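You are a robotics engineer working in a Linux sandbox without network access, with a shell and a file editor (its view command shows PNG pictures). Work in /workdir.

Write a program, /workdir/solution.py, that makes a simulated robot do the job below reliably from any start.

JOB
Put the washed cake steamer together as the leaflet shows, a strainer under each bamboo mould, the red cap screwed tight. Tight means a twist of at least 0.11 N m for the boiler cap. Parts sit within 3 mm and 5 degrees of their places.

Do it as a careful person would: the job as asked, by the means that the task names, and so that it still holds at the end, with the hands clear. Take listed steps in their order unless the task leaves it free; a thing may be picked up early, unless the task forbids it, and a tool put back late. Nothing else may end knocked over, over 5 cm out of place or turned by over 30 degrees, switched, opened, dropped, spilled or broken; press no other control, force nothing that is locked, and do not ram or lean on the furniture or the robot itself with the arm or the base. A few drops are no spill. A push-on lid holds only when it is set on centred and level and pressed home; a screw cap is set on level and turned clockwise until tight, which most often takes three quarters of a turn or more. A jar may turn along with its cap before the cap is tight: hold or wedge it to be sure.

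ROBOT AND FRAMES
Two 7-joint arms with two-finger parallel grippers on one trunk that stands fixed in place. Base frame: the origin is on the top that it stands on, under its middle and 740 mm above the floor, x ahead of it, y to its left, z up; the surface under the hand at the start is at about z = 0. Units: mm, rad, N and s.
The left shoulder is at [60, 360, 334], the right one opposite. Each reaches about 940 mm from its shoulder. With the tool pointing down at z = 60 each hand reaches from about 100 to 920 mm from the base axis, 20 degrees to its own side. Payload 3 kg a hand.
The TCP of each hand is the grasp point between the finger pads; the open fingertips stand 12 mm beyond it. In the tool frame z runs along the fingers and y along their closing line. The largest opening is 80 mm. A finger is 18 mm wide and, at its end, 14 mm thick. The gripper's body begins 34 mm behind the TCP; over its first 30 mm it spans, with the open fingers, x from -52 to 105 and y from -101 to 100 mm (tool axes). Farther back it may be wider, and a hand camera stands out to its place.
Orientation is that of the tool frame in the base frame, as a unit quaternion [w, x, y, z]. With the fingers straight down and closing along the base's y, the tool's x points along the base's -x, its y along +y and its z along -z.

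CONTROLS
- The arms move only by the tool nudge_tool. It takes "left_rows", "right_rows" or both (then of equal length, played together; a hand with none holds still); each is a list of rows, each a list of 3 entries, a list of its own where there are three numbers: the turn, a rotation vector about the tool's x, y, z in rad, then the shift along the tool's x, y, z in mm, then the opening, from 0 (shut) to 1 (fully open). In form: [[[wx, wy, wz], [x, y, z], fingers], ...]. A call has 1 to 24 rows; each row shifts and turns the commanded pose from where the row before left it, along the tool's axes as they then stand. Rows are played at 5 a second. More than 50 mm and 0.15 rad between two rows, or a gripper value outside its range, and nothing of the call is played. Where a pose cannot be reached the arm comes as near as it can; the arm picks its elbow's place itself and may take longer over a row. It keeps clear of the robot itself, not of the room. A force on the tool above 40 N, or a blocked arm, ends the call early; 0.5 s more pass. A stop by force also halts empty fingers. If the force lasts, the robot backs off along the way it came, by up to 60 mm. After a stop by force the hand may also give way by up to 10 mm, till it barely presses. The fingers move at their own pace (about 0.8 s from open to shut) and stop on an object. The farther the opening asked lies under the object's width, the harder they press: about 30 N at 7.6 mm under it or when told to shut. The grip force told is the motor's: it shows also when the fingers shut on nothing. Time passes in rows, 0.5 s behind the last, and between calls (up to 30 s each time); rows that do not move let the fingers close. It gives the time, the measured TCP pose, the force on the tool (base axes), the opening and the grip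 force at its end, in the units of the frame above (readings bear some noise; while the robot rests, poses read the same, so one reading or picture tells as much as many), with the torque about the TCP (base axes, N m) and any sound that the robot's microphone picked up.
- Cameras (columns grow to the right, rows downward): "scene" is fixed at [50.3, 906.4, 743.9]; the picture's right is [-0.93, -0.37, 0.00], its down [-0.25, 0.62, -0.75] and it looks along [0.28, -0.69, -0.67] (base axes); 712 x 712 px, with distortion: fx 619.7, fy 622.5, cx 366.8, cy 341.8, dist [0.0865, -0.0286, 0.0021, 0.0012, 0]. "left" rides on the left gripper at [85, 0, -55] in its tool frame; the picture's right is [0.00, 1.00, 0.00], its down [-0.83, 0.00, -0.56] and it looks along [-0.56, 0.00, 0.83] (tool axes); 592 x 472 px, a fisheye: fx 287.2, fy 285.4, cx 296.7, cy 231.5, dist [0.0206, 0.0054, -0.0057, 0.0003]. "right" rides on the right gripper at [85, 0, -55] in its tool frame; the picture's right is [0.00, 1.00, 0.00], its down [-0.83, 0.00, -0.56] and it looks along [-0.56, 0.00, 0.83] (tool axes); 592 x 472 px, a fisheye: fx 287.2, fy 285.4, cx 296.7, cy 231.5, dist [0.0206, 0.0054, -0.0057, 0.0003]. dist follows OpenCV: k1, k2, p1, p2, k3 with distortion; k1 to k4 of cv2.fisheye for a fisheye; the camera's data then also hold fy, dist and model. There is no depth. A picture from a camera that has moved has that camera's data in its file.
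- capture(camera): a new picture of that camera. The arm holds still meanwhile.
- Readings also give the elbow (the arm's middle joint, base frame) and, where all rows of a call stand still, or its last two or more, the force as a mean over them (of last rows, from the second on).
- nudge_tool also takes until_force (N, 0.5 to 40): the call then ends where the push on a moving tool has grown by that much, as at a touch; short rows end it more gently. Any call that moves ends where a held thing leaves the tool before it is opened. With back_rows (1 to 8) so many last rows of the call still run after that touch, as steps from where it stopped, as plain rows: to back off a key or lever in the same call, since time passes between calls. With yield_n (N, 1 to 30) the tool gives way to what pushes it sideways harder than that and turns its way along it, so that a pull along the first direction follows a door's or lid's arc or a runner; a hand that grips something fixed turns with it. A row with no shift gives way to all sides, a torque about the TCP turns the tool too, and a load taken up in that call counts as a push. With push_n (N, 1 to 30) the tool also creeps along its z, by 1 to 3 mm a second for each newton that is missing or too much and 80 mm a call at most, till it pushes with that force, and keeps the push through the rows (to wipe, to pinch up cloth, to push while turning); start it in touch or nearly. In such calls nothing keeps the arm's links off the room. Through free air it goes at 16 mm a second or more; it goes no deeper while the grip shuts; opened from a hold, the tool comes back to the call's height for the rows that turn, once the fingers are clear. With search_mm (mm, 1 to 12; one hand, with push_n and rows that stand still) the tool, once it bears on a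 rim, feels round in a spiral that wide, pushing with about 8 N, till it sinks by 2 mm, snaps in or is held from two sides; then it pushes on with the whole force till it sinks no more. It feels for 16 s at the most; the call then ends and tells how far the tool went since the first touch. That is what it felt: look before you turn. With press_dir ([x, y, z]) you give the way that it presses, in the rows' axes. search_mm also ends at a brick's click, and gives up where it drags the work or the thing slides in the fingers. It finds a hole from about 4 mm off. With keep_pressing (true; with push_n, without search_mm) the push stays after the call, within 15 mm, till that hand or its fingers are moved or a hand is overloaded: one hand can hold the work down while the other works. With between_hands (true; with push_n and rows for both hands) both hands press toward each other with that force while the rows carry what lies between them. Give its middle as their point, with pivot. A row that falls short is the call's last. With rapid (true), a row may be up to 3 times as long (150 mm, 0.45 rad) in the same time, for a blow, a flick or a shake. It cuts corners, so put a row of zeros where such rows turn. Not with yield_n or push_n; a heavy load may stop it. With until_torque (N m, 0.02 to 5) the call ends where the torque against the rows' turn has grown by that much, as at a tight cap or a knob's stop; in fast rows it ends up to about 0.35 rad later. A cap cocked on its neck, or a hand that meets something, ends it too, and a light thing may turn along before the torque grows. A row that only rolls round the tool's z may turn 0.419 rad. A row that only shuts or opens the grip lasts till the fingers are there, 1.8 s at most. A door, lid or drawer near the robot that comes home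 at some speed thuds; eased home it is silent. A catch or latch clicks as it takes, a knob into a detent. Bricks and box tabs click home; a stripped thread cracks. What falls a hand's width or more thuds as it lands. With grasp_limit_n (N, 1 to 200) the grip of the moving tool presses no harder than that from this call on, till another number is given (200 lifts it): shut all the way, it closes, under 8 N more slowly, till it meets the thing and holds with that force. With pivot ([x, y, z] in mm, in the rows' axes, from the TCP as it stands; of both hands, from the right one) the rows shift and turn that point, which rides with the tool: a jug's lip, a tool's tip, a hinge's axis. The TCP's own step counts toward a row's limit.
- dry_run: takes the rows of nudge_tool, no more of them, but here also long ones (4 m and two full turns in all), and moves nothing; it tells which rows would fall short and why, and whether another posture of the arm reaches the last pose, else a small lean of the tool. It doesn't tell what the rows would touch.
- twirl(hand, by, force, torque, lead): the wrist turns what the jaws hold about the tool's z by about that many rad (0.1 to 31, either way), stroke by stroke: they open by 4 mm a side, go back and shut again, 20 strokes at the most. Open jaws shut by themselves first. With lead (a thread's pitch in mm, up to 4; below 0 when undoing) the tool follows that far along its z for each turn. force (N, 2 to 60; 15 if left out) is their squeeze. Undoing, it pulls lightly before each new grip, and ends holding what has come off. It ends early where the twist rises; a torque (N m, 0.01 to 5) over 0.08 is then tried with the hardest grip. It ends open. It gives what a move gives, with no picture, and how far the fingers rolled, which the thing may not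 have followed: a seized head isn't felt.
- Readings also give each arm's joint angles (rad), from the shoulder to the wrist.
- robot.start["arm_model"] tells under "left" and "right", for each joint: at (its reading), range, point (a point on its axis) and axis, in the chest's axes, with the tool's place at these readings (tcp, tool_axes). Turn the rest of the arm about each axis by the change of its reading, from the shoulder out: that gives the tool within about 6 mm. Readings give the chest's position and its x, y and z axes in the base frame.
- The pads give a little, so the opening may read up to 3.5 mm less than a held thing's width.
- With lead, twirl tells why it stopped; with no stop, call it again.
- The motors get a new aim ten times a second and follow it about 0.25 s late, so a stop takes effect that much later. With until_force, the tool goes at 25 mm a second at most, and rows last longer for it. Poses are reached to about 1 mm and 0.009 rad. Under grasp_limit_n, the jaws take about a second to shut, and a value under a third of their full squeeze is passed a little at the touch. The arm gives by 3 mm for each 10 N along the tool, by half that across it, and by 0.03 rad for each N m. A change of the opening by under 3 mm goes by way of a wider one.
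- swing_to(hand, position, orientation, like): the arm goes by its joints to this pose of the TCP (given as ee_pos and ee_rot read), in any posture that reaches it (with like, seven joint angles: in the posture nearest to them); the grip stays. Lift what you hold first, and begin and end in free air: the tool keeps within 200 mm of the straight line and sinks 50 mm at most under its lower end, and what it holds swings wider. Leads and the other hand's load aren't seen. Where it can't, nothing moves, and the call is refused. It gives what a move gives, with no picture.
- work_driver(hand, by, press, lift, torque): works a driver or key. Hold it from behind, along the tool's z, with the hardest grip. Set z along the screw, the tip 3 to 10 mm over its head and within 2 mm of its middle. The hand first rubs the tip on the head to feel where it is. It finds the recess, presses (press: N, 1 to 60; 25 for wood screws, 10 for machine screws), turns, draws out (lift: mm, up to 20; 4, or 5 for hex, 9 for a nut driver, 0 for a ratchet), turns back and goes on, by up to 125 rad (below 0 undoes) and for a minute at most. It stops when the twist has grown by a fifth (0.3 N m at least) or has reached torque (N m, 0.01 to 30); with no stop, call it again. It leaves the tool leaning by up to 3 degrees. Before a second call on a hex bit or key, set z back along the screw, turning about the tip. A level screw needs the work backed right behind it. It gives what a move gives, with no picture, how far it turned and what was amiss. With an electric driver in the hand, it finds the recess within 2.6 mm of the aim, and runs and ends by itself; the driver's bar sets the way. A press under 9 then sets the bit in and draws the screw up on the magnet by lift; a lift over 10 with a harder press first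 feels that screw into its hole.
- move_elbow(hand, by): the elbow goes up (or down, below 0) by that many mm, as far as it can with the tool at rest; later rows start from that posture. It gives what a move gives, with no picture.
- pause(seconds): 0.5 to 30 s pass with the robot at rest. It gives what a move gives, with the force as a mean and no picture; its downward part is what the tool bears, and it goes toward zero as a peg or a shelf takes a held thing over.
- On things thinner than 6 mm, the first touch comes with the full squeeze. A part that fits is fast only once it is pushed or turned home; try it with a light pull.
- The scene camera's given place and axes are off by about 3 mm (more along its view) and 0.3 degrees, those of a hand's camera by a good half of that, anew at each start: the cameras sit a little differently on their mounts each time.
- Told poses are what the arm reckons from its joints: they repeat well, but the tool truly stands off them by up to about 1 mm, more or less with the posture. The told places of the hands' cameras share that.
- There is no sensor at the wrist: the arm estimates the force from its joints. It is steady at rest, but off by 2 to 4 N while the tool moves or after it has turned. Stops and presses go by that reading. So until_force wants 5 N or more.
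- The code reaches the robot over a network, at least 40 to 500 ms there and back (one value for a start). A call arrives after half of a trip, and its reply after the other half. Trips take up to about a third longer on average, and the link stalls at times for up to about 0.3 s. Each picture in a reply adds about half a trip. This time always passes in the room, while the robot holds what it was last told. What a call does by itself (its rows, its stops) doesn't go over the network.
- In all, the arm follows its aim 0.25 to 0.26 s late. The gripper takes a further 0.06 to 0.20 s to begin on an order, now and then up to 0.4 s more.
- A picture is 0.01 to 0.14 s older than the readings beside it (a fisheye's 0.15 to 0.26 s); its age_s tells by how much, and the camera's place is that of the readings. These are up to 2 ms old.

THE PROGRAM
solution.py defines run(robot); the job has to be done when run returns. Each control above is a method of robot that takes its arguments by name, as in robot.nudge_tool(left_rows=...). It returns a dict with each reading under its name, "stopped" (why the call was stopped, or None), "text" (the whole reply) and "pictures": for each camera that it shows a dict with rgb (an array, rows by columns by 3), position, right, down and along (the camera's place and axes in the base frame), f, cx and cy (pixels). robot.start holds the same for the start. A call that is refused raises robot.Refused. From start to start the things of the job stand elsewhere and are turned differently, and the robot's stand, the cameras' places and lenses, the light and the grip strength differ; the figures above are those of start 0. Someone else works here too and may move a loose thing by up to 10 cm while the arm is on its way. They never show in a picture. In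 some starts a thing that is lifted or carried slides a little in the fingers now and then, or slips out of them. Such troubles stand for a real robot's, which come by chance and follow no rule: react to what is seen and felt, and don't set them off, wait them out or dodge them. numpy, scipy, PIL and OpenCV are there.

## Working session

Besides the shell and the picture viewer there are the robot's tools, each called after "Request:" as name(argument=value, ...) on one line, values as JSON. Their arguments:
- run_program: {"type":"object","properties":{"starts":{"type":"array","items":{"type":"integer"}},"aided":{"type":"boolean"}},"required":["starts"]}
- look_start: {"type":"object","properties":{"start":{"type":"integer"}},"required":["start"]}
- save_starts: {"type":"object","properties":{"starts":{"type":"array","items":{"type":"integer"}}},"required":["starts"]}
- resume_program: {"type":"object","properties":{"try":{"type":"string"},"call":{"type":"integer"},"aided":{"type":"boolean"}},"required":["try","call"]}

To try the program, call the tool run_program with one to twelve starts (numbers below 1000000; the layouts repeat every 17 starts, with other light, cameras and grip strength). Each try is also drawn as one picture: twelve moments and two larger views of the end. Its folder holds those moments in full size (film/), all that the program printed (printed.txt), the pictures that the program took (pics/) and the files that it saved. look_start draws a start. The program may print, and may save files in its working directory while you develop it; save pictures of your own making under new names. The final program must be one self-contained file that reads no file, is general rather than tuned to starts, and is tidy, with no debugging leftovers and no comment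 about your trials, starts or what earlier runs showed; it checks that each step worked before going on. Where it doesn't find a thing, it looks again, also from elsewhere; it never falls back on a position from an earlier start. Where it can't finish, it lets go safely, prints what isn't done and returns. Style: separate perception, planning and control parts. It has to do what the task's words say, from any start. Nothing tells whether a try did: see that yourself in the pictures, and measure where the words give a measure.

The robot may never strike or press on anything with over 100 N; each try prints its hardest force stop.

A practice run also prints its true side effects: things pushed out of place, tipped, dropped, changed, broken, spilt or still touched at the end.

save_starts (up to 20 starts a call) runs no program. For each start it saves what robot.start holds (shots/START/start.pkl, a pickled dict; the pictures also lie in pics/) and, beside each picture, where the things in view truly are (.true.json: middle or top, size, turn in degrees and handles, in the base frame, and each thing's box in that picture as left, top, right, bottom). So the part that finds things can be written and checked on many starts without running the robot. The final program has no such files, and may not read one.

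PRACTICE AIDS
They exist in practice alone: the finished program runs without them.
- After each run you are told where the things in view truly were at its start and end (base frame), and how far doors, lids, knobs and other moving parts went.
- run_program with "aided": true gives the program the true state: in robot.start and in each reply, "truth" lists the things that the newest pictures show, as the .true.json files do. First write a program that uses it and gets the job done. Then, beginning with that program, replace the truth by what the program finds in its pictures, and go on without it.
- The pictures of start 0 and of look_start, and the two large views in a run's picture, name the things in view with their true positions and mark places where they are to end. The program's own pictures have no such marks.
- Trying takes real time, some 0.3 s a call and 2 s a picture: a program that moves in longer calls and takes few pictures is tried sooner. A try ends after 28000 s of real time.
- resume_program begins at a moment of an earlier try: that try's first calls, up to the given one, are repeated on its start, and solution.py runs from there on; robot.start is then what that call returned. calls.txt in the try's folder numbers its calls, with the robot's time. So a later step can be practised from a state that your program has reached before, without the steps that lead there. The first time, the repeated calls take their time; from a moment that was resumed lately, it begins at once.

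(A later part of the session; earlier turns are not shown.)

View /workdir/my/a.png

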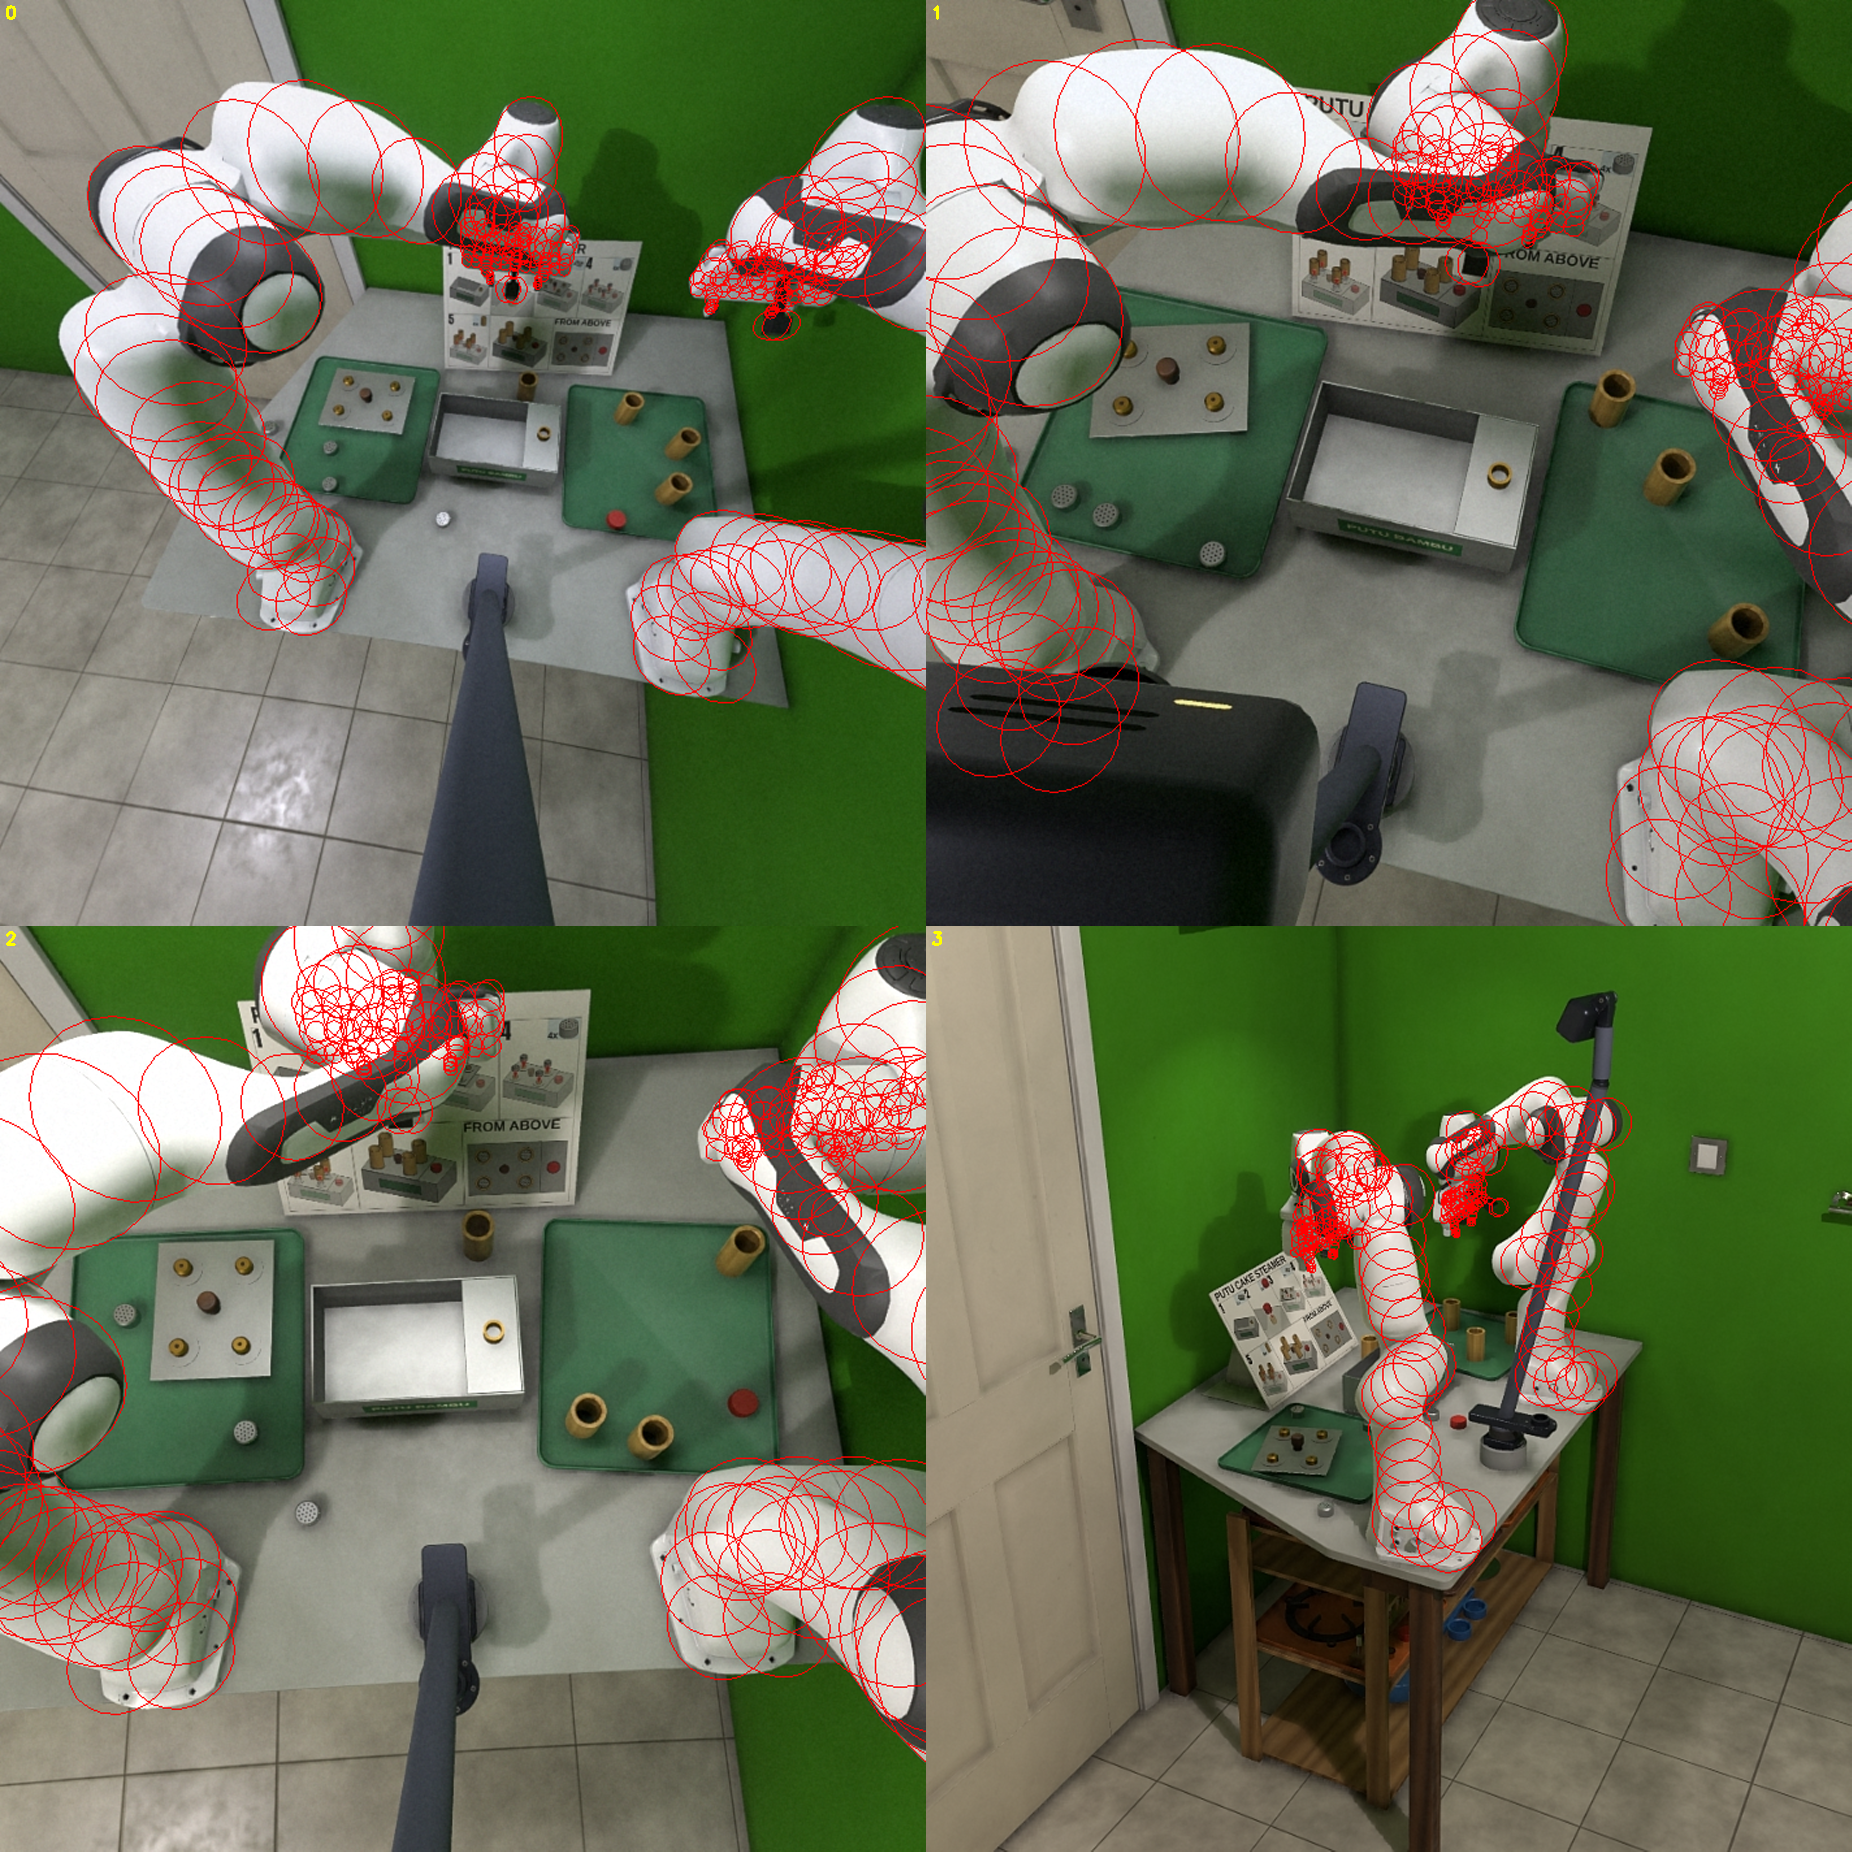

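View /workdir/my/b.png

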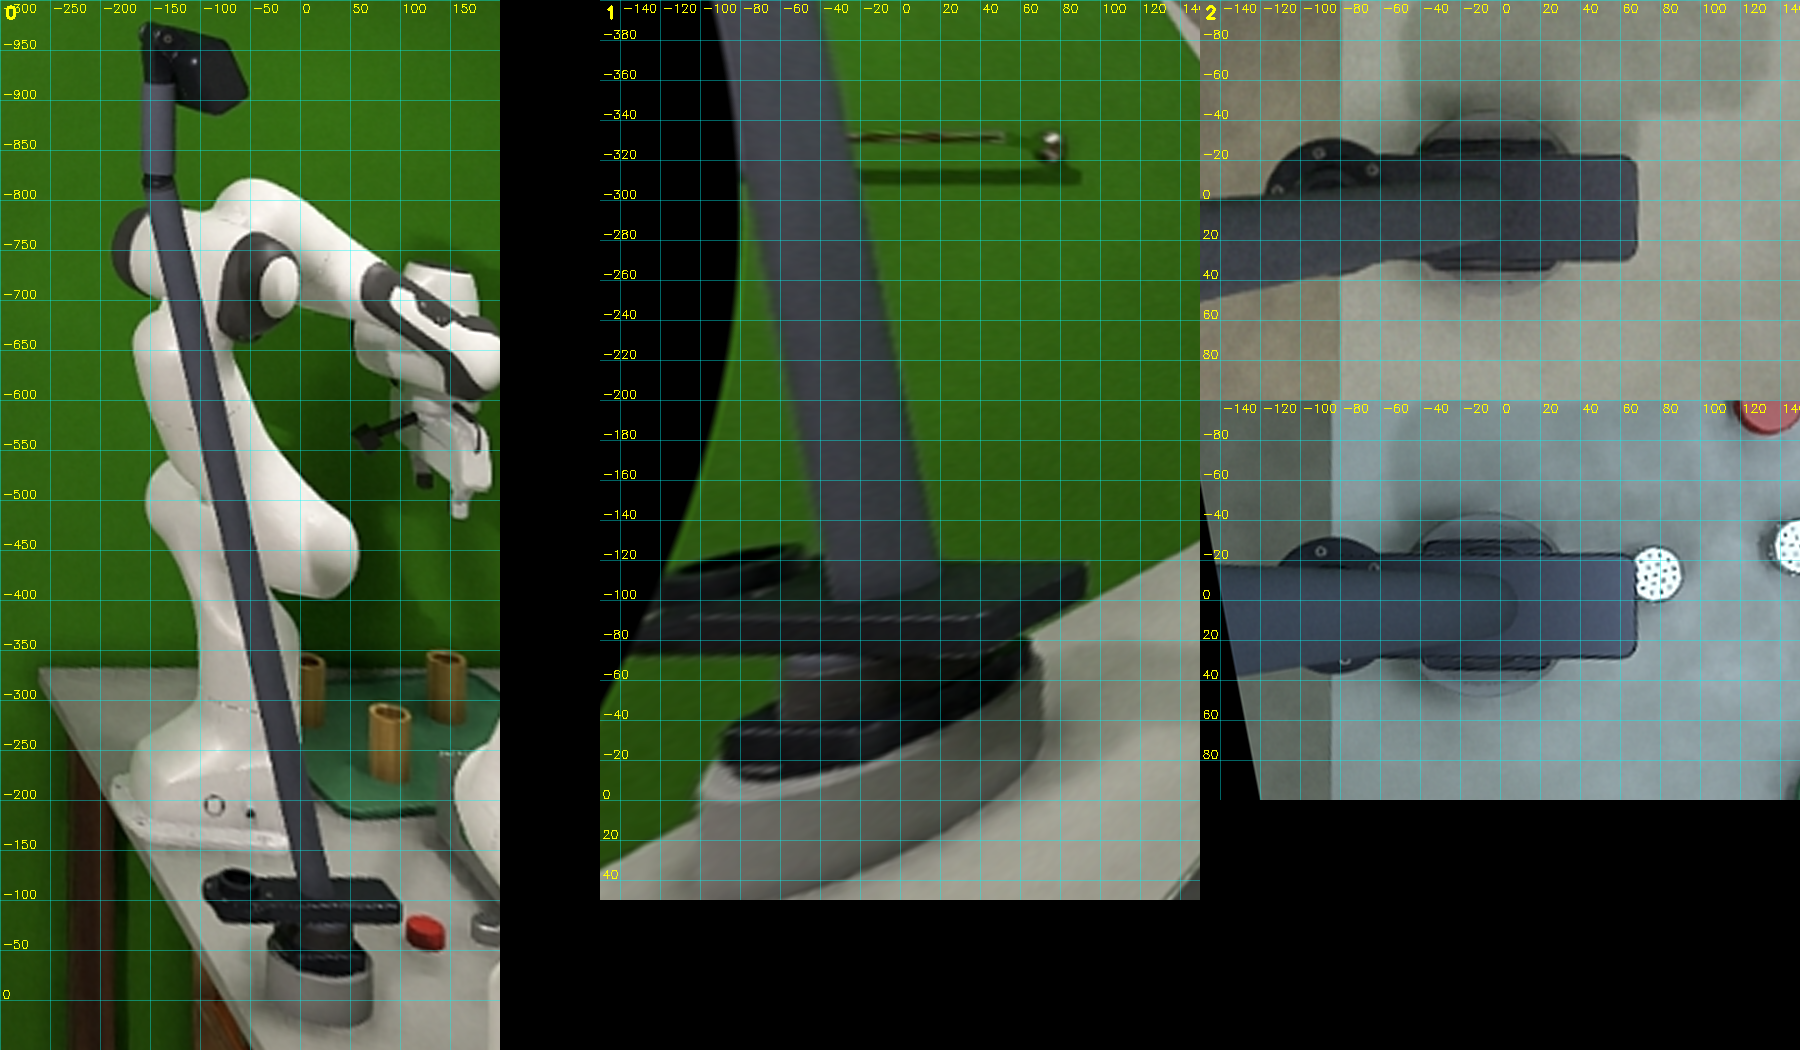

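View /workdir/my/c.png

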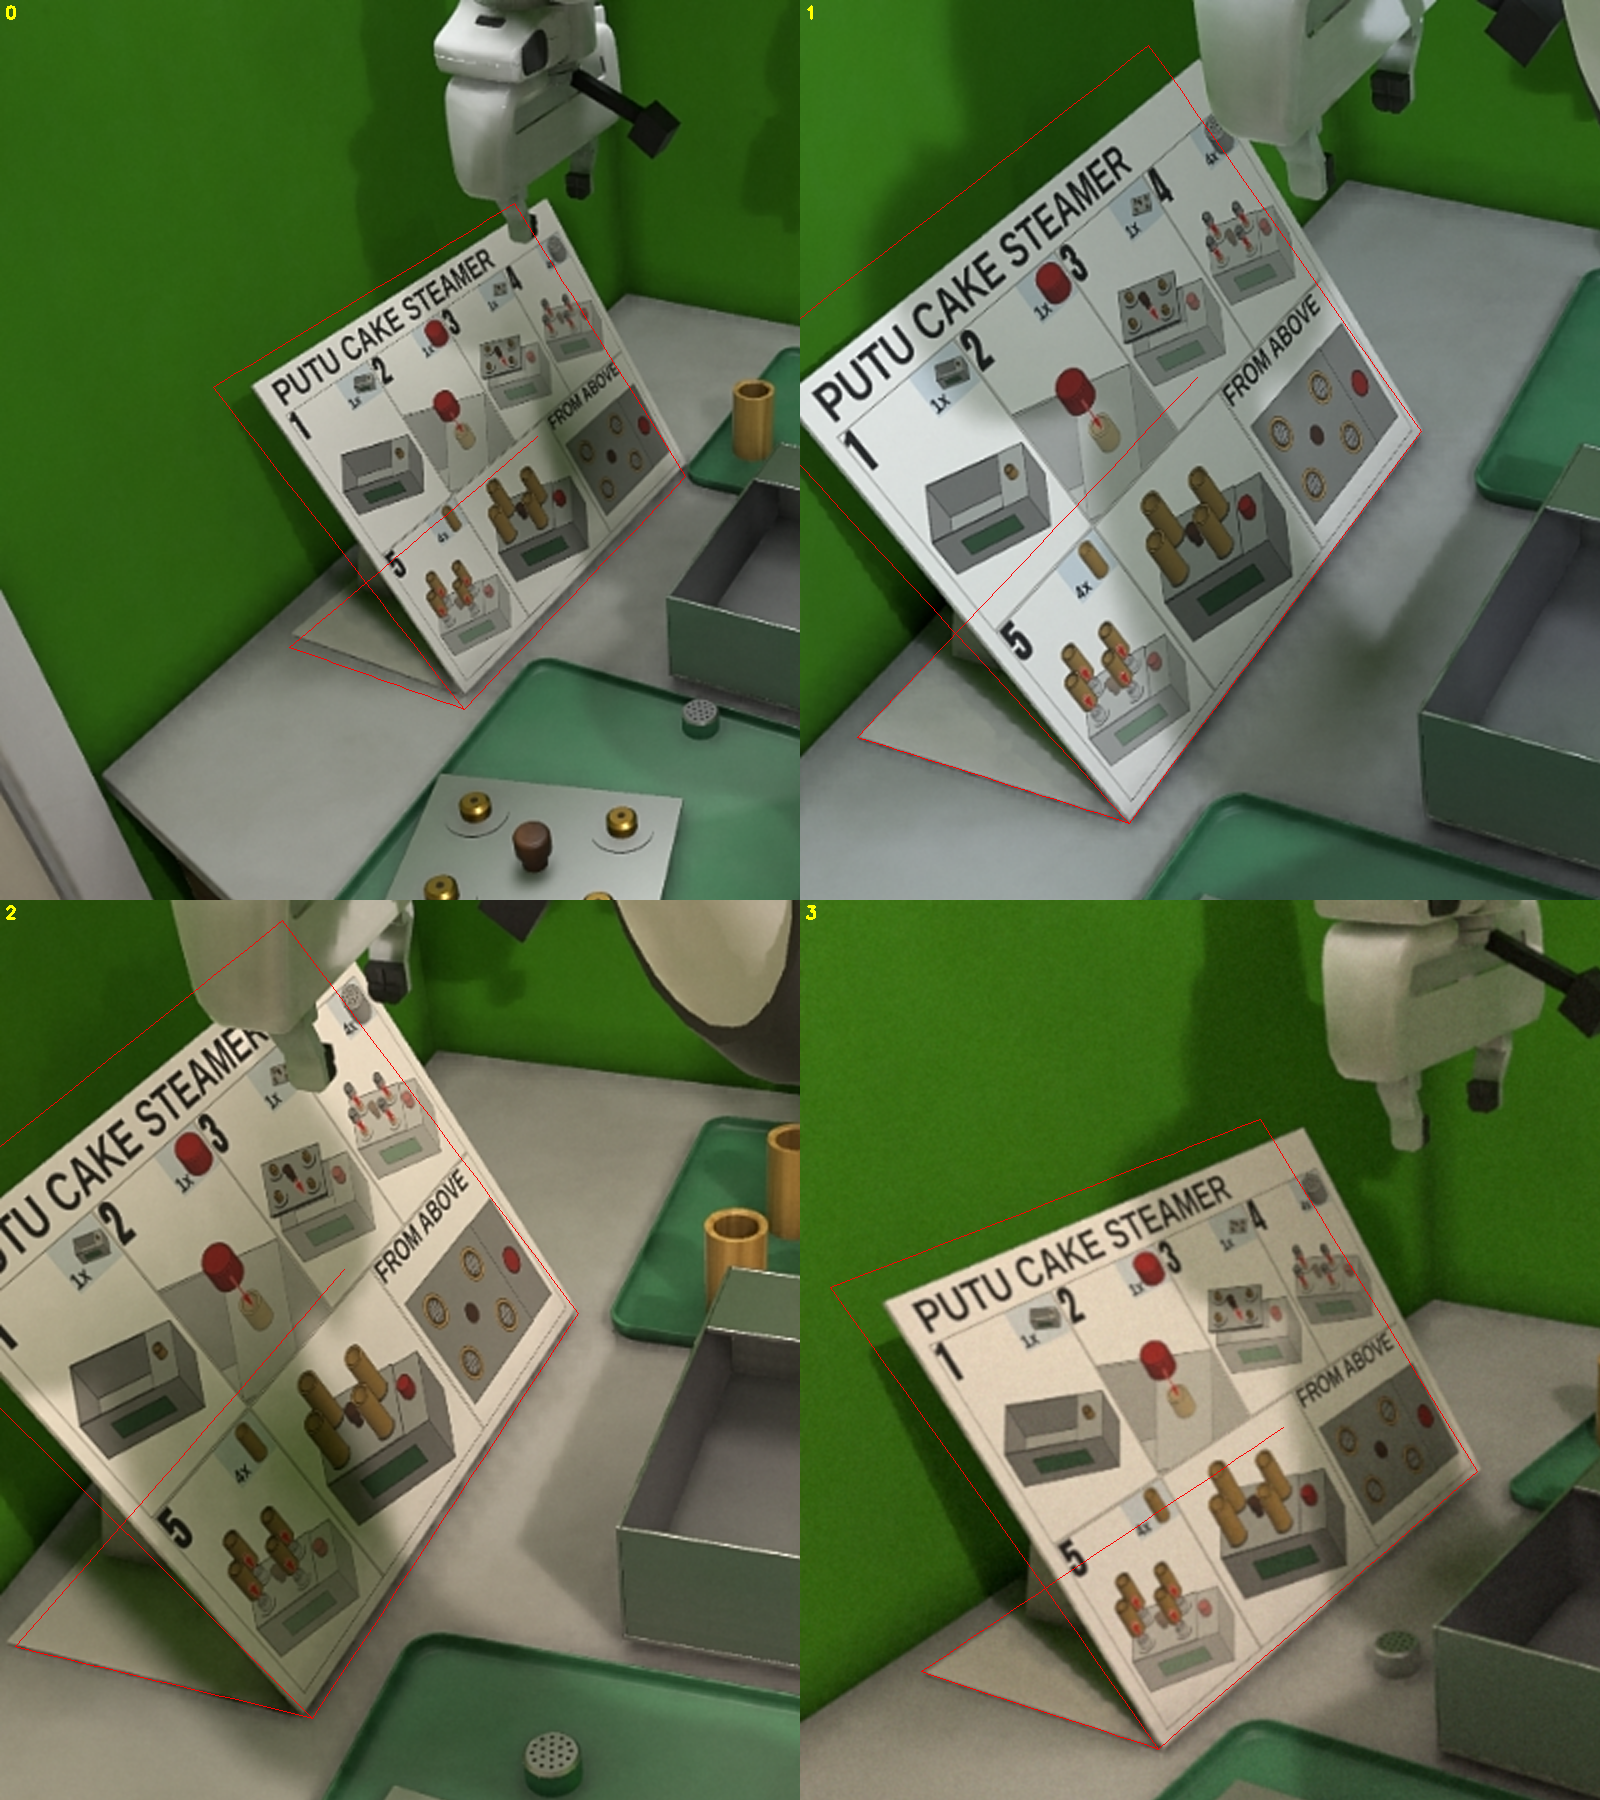

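```bash
cd /workdir && ls -la . src runs my | head -120 && cat src/00_head.py && cat src/20_arm.py
```

```text
.:
total 68
drwxr-xr-x  8 agent agent 4096 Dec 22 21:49 .
drwxr-xr-x 22 root  root  4096 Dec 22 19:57 ..
-rw-r--r--  1 agent agent 1378 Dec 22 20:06 explore_base.py
-rw-r--r--  1 agent agent 2525 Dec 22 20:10 geo.py
-rw-r--r--  1 agent agent 1074 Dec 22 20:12 kin0.py
-rw-r--r--  1 agent agent 1409 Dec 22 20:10 m1.py
-rw-r--r--  1 agent agent  896 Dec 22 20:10 m2.py
-rw-r--r--  1 agent agent 1346 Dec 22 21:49 m3.py
drwxr-xr-x  2 agent agent 4096 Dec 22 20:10 my
drwxr-xr-x  2 agent agent 4096 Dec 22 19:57 pics
drwxr-xr-x  9 agent agent 4096 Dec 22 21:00 runs
-rw-r--r--  1 agent agent  706 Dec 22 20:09 sheet.py
drwxr-xr-x 19 agent agent 4096 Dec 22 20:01 shots
-rw-r--r--  1 agent agent 3043 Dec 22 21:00 solution.py
drwxr-xr-x  2 agent agent 4096 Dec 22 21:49 src
drwxr-xr-x  3 agent agent 4096 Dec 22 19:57 start0
-rw-r--r--  1 agent agent  948 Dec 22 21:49 t_arm.py

my:
total 29524
drwxr-xr-x 2 agent agent    4096 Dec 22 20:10 .
drwxr-xr-x 8 agent agent    4096 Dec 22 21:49 ..
-rw-r--r-- 1 agent agent 5204266 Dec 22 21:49 a.png
-rw-r--r-- 1 agent agent 1621803 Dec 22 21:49 b.png
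-rw-r--r-- 1 agent agent 3378788 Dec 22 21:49 c.png
-rw-r--r-- 1 agent agent 4579754 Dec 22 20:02 hands.png
-rw-r--r-- 1 agent agent 1298112 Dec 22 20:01 leaf.png
-rw-r--r-- 1 agent agent 4236134 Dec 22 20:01 scenes0.png
-rw-r--r-- 1 agent agent 4370532 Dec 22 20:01 scenes1.png
-rw-r--r-- 1 agent agent 3670650 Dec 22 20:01 scenes2.png
-rw-r--r-- 1 agent agent 1845836 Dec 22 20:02 z.png

runs:
total 36
drwxr-xr-x 9 agent agent 4096 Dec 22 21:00 .
drwxr-xr-x 8 agent agent 4096 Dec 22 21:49 ..
drwxr-xr-x 3 agent agent 4096 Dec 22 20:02 002_start4
drwxr-xr-x 4 agent agent 4096 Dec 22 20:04 003_start4
drwxr-xr-x 4 agent agent 4096 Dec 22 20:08 004_start4
drwxr-xr-x 4 agent agent 4096 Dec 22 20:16 005_start4
drwxr-xr-x 4 agent agent 4096 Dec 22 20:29 006_start4
drwxr-xr-x 4 agent agent 4096 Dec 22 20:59 007_start4
drwxr-xr-x 3 agent agent 4096 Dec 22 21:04 008_start4

src:
total 20
drwxr-xr-x 2 agent agent 4096 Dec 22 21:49 .
drwxr-xr-x 8 agent agent 4096 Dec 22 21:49 ..
-rw-r--r-- 1 agent agent 2639 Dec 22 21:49 00_head.py
-rw-r--r-- 1 agent agent 7144 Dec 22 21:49 20_arm.py
"""Assembles the putu cake steamer: cap, nozzle plate, four strainers, four bamboo moulds.

Units are mm, rad and N, in the robot's base frame. The file has four parts: geometry,
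perception (what stands where), planning (postures and paths that touch nothing) and
control (moving, gripping, checking).
"""
import itertools
from dataclasses import dataclass, field

import cv2
import numpy as np
from scipy import ndimage
from scipy.sparse.csgraph import dijkstra
from scipy.spatial.transform import Rotation

# ======================================================================================
# Geometry
# ======================================================================================

UP = np.array([0.0, 0.0, 1.0])


def wrap(angle, period=2 * np.pi):
    return (angle + period / 2) % period - period / 2


def unit(vector):
    return vector / (np.linalg.norm(vector, axis=-1, keepdims=True) + 1e-12)


def turn(rotation_vector):
    return Rotation.from_rotvec(rotation_vector).as_matrix()


def turn_z(angle):
    return turn(angle * UP)


def pose(position=(0, 0, 0), rotation=np.eye(3)):
    T = np.eye(4)
    T[:3, :3], T[:3, 3] = rotation, position
    return T


def invert(T):
    inverse = np.zeros_like(T)
    inverse[..., :3, :3] = np.swapaxes(T[..., :3, :3], -1, -2)
    inverse[..., :3, 3] = -np.einsum("...ji,...j->...i", T[..., :3, :3], T[..., :3, 3])
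    inverse[..., 3, 3] = 1
    return inverse


def carry(T, points):
    """Points given in the frame T (or in each of many frames), in T's parent frame."""
    return np.asarray(points, float) @ np.swapaxes(T[..., :3, :3], -1, -2) + T[..., None, :3, 3]


def shifted(T, offset):
    moved = np.array(T)
    moved[..., :3, 3] += offset
    return moved


def heading(T):
    return np.arctan2(T[1, 0], T[0, 0])


def lean(T):
    """Angle between the frame's z and the vertical."""
    return np.arccos(np.clip(T[2, 2], -1, 1))


def downward(yaw, pitch=0.0):
    """Tool orientation with the fingers down and closing level; a positive pitch raises the camera."""
    return turn_z(yaw) @ np.diag([-1.0, 1.0, -1.0]) @ turn([0, pitch, 0])


def between(start, end, count):
    """Poses along the straight way from start to end, without the start."""
    spin = Rotation.from_matrix(start[:3, :3].T @ end[:3, :3]).as_rotvec()
    return [pose(start[:3, 3] + s * (end[:3, 3] - start[:3, 3]), start[:3, :3] @ turn(s * spin))
            for s in np.arange(1, count + 1) / count]


def separation(a, b):
    """Distance and angle between two poses."""
    return np.linalg.norm(a[:3, 3] - b[:3, 3]), Rotation.from_matrix(a[:3, :3].T @ b[:3, :3]).magnitude()

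# ======================================================================================
# Planning: the arms
# ======================================================================================

def hand_balls(width):
    """Balls (x, y, z, radius) that cover the gripper, in the tool frame; the fingers come last."""
    balls = [(x, y, -44, 10) for x in (-12, 12) for y in np.linspace(-90, 90, 11)]
    balls += [(0, y, z, 23) for y in np.linspace(-80, 80, 7) for z in (-62, -86)]
    balls += [(0, y, -104, 14) for y in (-88, -60, 60, 88)]
    balls += [(-43, y, z, 11) for y in (-9, 9) for z in (-53, -64, -75)]
    balls += [(94, y, -64, 21) for y in (-6, 6)] + [(70, 0, -77, 8), (55, 0, -83, 8), (40, 0, -89, 8)]
    for side in (-1, 1):
        y = width / 2
        balls += [(x, side * (y + 7), z, 7) for x in (-3, 3) for z in (5, -2)]
        balls += [(0, side * (y + 14), -14, 10), (0, side * (y + 17), -27, 11)]
    return np.array(balls, float)


class Arm:
    """Kinematics and bulk of one arm. Joint angles are in the arm's own convention, see from_reading."""

    LINKS = ((0, 0, 0), (0, 0, -1), (0, 316, 1), (82.5, 0, 1), (-82.5, 384, -1), (0, 0, 1), (88, 0, 1))
    TOOL_LENGTH = 207.0
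    CONVENTION = {"left": ((-1, 1, -1, -1, -1, -1, -1), -1), "right": ((1, 1, 1, -1, 1, -1, 1), 1)}
    # link, x, y, z, radius; link 0 is the fixed foot
    BALLS = np.array([
        (0, 0, 0, -295, 72), (0, 0, 0, -240, 64), (0, -50, 35, -290, 62), (0, -50, -35, -290, 62),
        (0, -100, 35, -290, 60), (0, -100, -35, -290, 60),
        (1, 0, 0, -190, 60), (1, 0, -10, -140, 60), (1, 0, -45, -80, 58), (1, 0, -70, 0, 58), (1, 0, -25, 0, 60),
        (2, 0, 0, 25, 60), (2, 0, 0, 70, 58), (2, 0, -80, 45, 58), (2, 0, -135, 10, 60), (2, 0, -185, 0, 60),
        (3, 0, 0, -100, 60), (3, 20, 15, -55, 56), (3, 82, 60, 0, 54), (3, 82, 20, 0, 54),
        (4, 0, 0, 20, 54), (4, 0, 0, 60, 54), (4, -55, 55, 25, 54), (4, -82, 100, 0, 58),
        (5, 0, 0, -225, 58), (5, 0, 35, -185, 48), (5, 0, 68, -140, 36), (5, 0, 82, -100, 34), (5, 0, 86, -60, 34),
        (5, 0, 78, 0, 50), (5, 0, 35, 0, 50),
        (6, 0, 0, 5, 50), (6, 45, 5, 5, 48), (6, 88, 35, 0, 48), (6, 88, -10, 0, 48),
        (7, 0, 0, 75, 46), (7, 35, 35, 82, 28), (7, 52, 52, 84, 20)], float)

    def __init__(self, side, model, chest):
        sign, mirror = self.CONVENTION[side]
        self.side = side
        self.sign = np.array(sign, float)
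        self.zero = np.array([0, 0, 0, 0, 0, np.pi, mirror * np.pi / 4])
        self.shoulder = np.array(model["point"][0], float) + chest
        self.tool = pose([0, 0, self.TOOL_LENGTH], turn_z(mirror * 0.75 * np.pi))
        self.low, self.high = np.sort(self.from_reading(np.array(model["range"]).T), axis=0)
        self.link, self.radii = self.BALLS[:, 0].astype(int), self.BALLS[:, 4]
        sideways = np.isin(self.link, (2, 4, 6))[:, None]
        self.centres = self.BALLS[:, 1:4] * np.where(sideways, [1, 1, mirror], [1, mirror, 1])

    def from_reading(self, angles):
        return self.sign * np.asarray(angles, float) + self.zero

    def to_reading(self, q):
        return (q - self.zero) * self.sign

    def step(self, index, angle):
        offset, length, twist = self.LINKS[index]
        c, s, flat = np.cos(angle), np.sin(angle), 1 - abs(twist)
        T = np.zeros(np.shape(angle) + (4, 4))
        T[..., 0, 0], T[..., 0, 1], T[..., 0, 3] = c, -s, offset
        T[..., 1, 0], T[..., 1, 1], T[..., 1, 2], T[..., 1, 3] = s * flat, c * flat, -twist, -twist * length
        T[..., 2, 0], T[..., 2, 1], T[..., 2, 2], T[..., 2, 3] = s * twist, c * twist, flat, flat * length
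        T[..., 3, 3] = 1
        return T

    def frames(self, q):
        """The foot, the seven links and the tool, for any array of postures."""
        q = np.asarray(q, float)
        chain = [np.broadcast_to(pose(self.shoulder), q.shape[:-1] + (4, 4))]
        for index in range(7):
            chain.append(chain[-1] @ self.step(index, q[..., index]))
        return np.stack(chain + [chain[-1] @ self.tool], axis=-3)

    def tool_pose(self, q):
        return self.frames(q)[..., 8, :, :]

    def ball_centres(self, frames):
        at = frames[..., self.link, :3, :]
        return np.einsum("...ij,...j->...i", at[..., :3], self.centres) + at[..., 3]

    def slack(self, q):
        """Angle from each posture to its nearest joint limit."""
        return np.minimum(q - self.low, self.high - q).min(-1)

    def postures(self, target, samples=72):
        """All postures that reach a tool pose, with the last joint sampled over its range."""
        q7 = np.linspace(self.low[6], self.high[6], samples)
        wrist = target @ invert(self.tool) @ invert(self.step(6, q7))
        to_shoulder = np.einsum("nji,nj->ni", wrist[:, :3, :3], self.shoulder - wrist[:, :3, 3])
        offset, upper, lower = self.LINKS[3][0], self.LINKS[2][1], self.LINKS[4][1]
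        a, b = np.hypot(offset, upper), np.hypot(offset, lower)
        with np.errstate(invalid="ignore"):
            inner = np.arccos((a * a + b * b - (to_shoulder ** 2).sum(1)) / (2 * a * b))
            q4 = inner + np.arctan2(upper, offset) + np.arctan2(lower, offset) - 2 * np.pi
            across = offset - offset * np.cos(q4) - upper * np.sin(q4)
            along = offset * np.sin(q4) - upper * np.cos(q4) - lower
            first = np.arcsin(to_shoulder[:, 2] / across)
        found = []
        for q5 in (first, wrap(np.pi - first)):
            q6 = np.arctan2(along, across * np.cos(q5)) - np.arctan2(to_shoulder[:, 1], to_shoulder[:, 0])
            q6 = wrap(q6 - 1.87) + 1.87
            R = (wrist @ invert(self.step(3, q4) @ self.step(4, q5) @ self.step(5, q6)))[:, :3, :3]
            for flip in (1, -1):
                q1 = np.arctan2(flip * R[:, 1, 2], flip * R[:, 0, 2])
                q2 = flip * np.arccos(np.clip(R[:, 2, 2], -1, 1))
                q3 = np.arctan2(flip * R[:, 2, 1], -flip * R[:, 2, 0])
                found.append(np.stack([q1, q2, q3, q4, q5, q6, q7], 1))
        found = np.concatenate(found)
        found = found[np.isfinite(found).all(1)]
        return found[self.slack(found) > 0]

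    def track(self, q, targets):
        """Postures along a list of tool poses, with the least joint motion; and how far they fall short (mm)."""
        path, short = [], 0.0
        for target in targets:
            for _ in range(3):
                frames = self.frames(q)
                axes, points, tool = frames[..., 1:8, :3, 2], frames[..., 1:8, :3, 3], frames[..., 8, :, :]
                J = np.concatenate([np.cross(axes, tool[..., None, :3, 3] - points), 300 * axes], -1)
                spin = 0.5 * np.cross(tool[..., :3, :3], target[..., :3, :3], axis=-2).sum(-1)
                error = np.concatenate([target[..., :3, 3] - tool[..., :3, 3], 300 * spin], -1)
                gain = np.linalg.solve(np.swapaxes(J, -1, -2) @ J + 25 * np.eye(6), error[..., None])
                q = np.clip(q + (J @ gain)[..., 0], self.low, self.high)
            short = np.maximum(short, np.linalg.norm(error, axis=-1))
            path.append(q)
        return np.stack(path, -2), short
```

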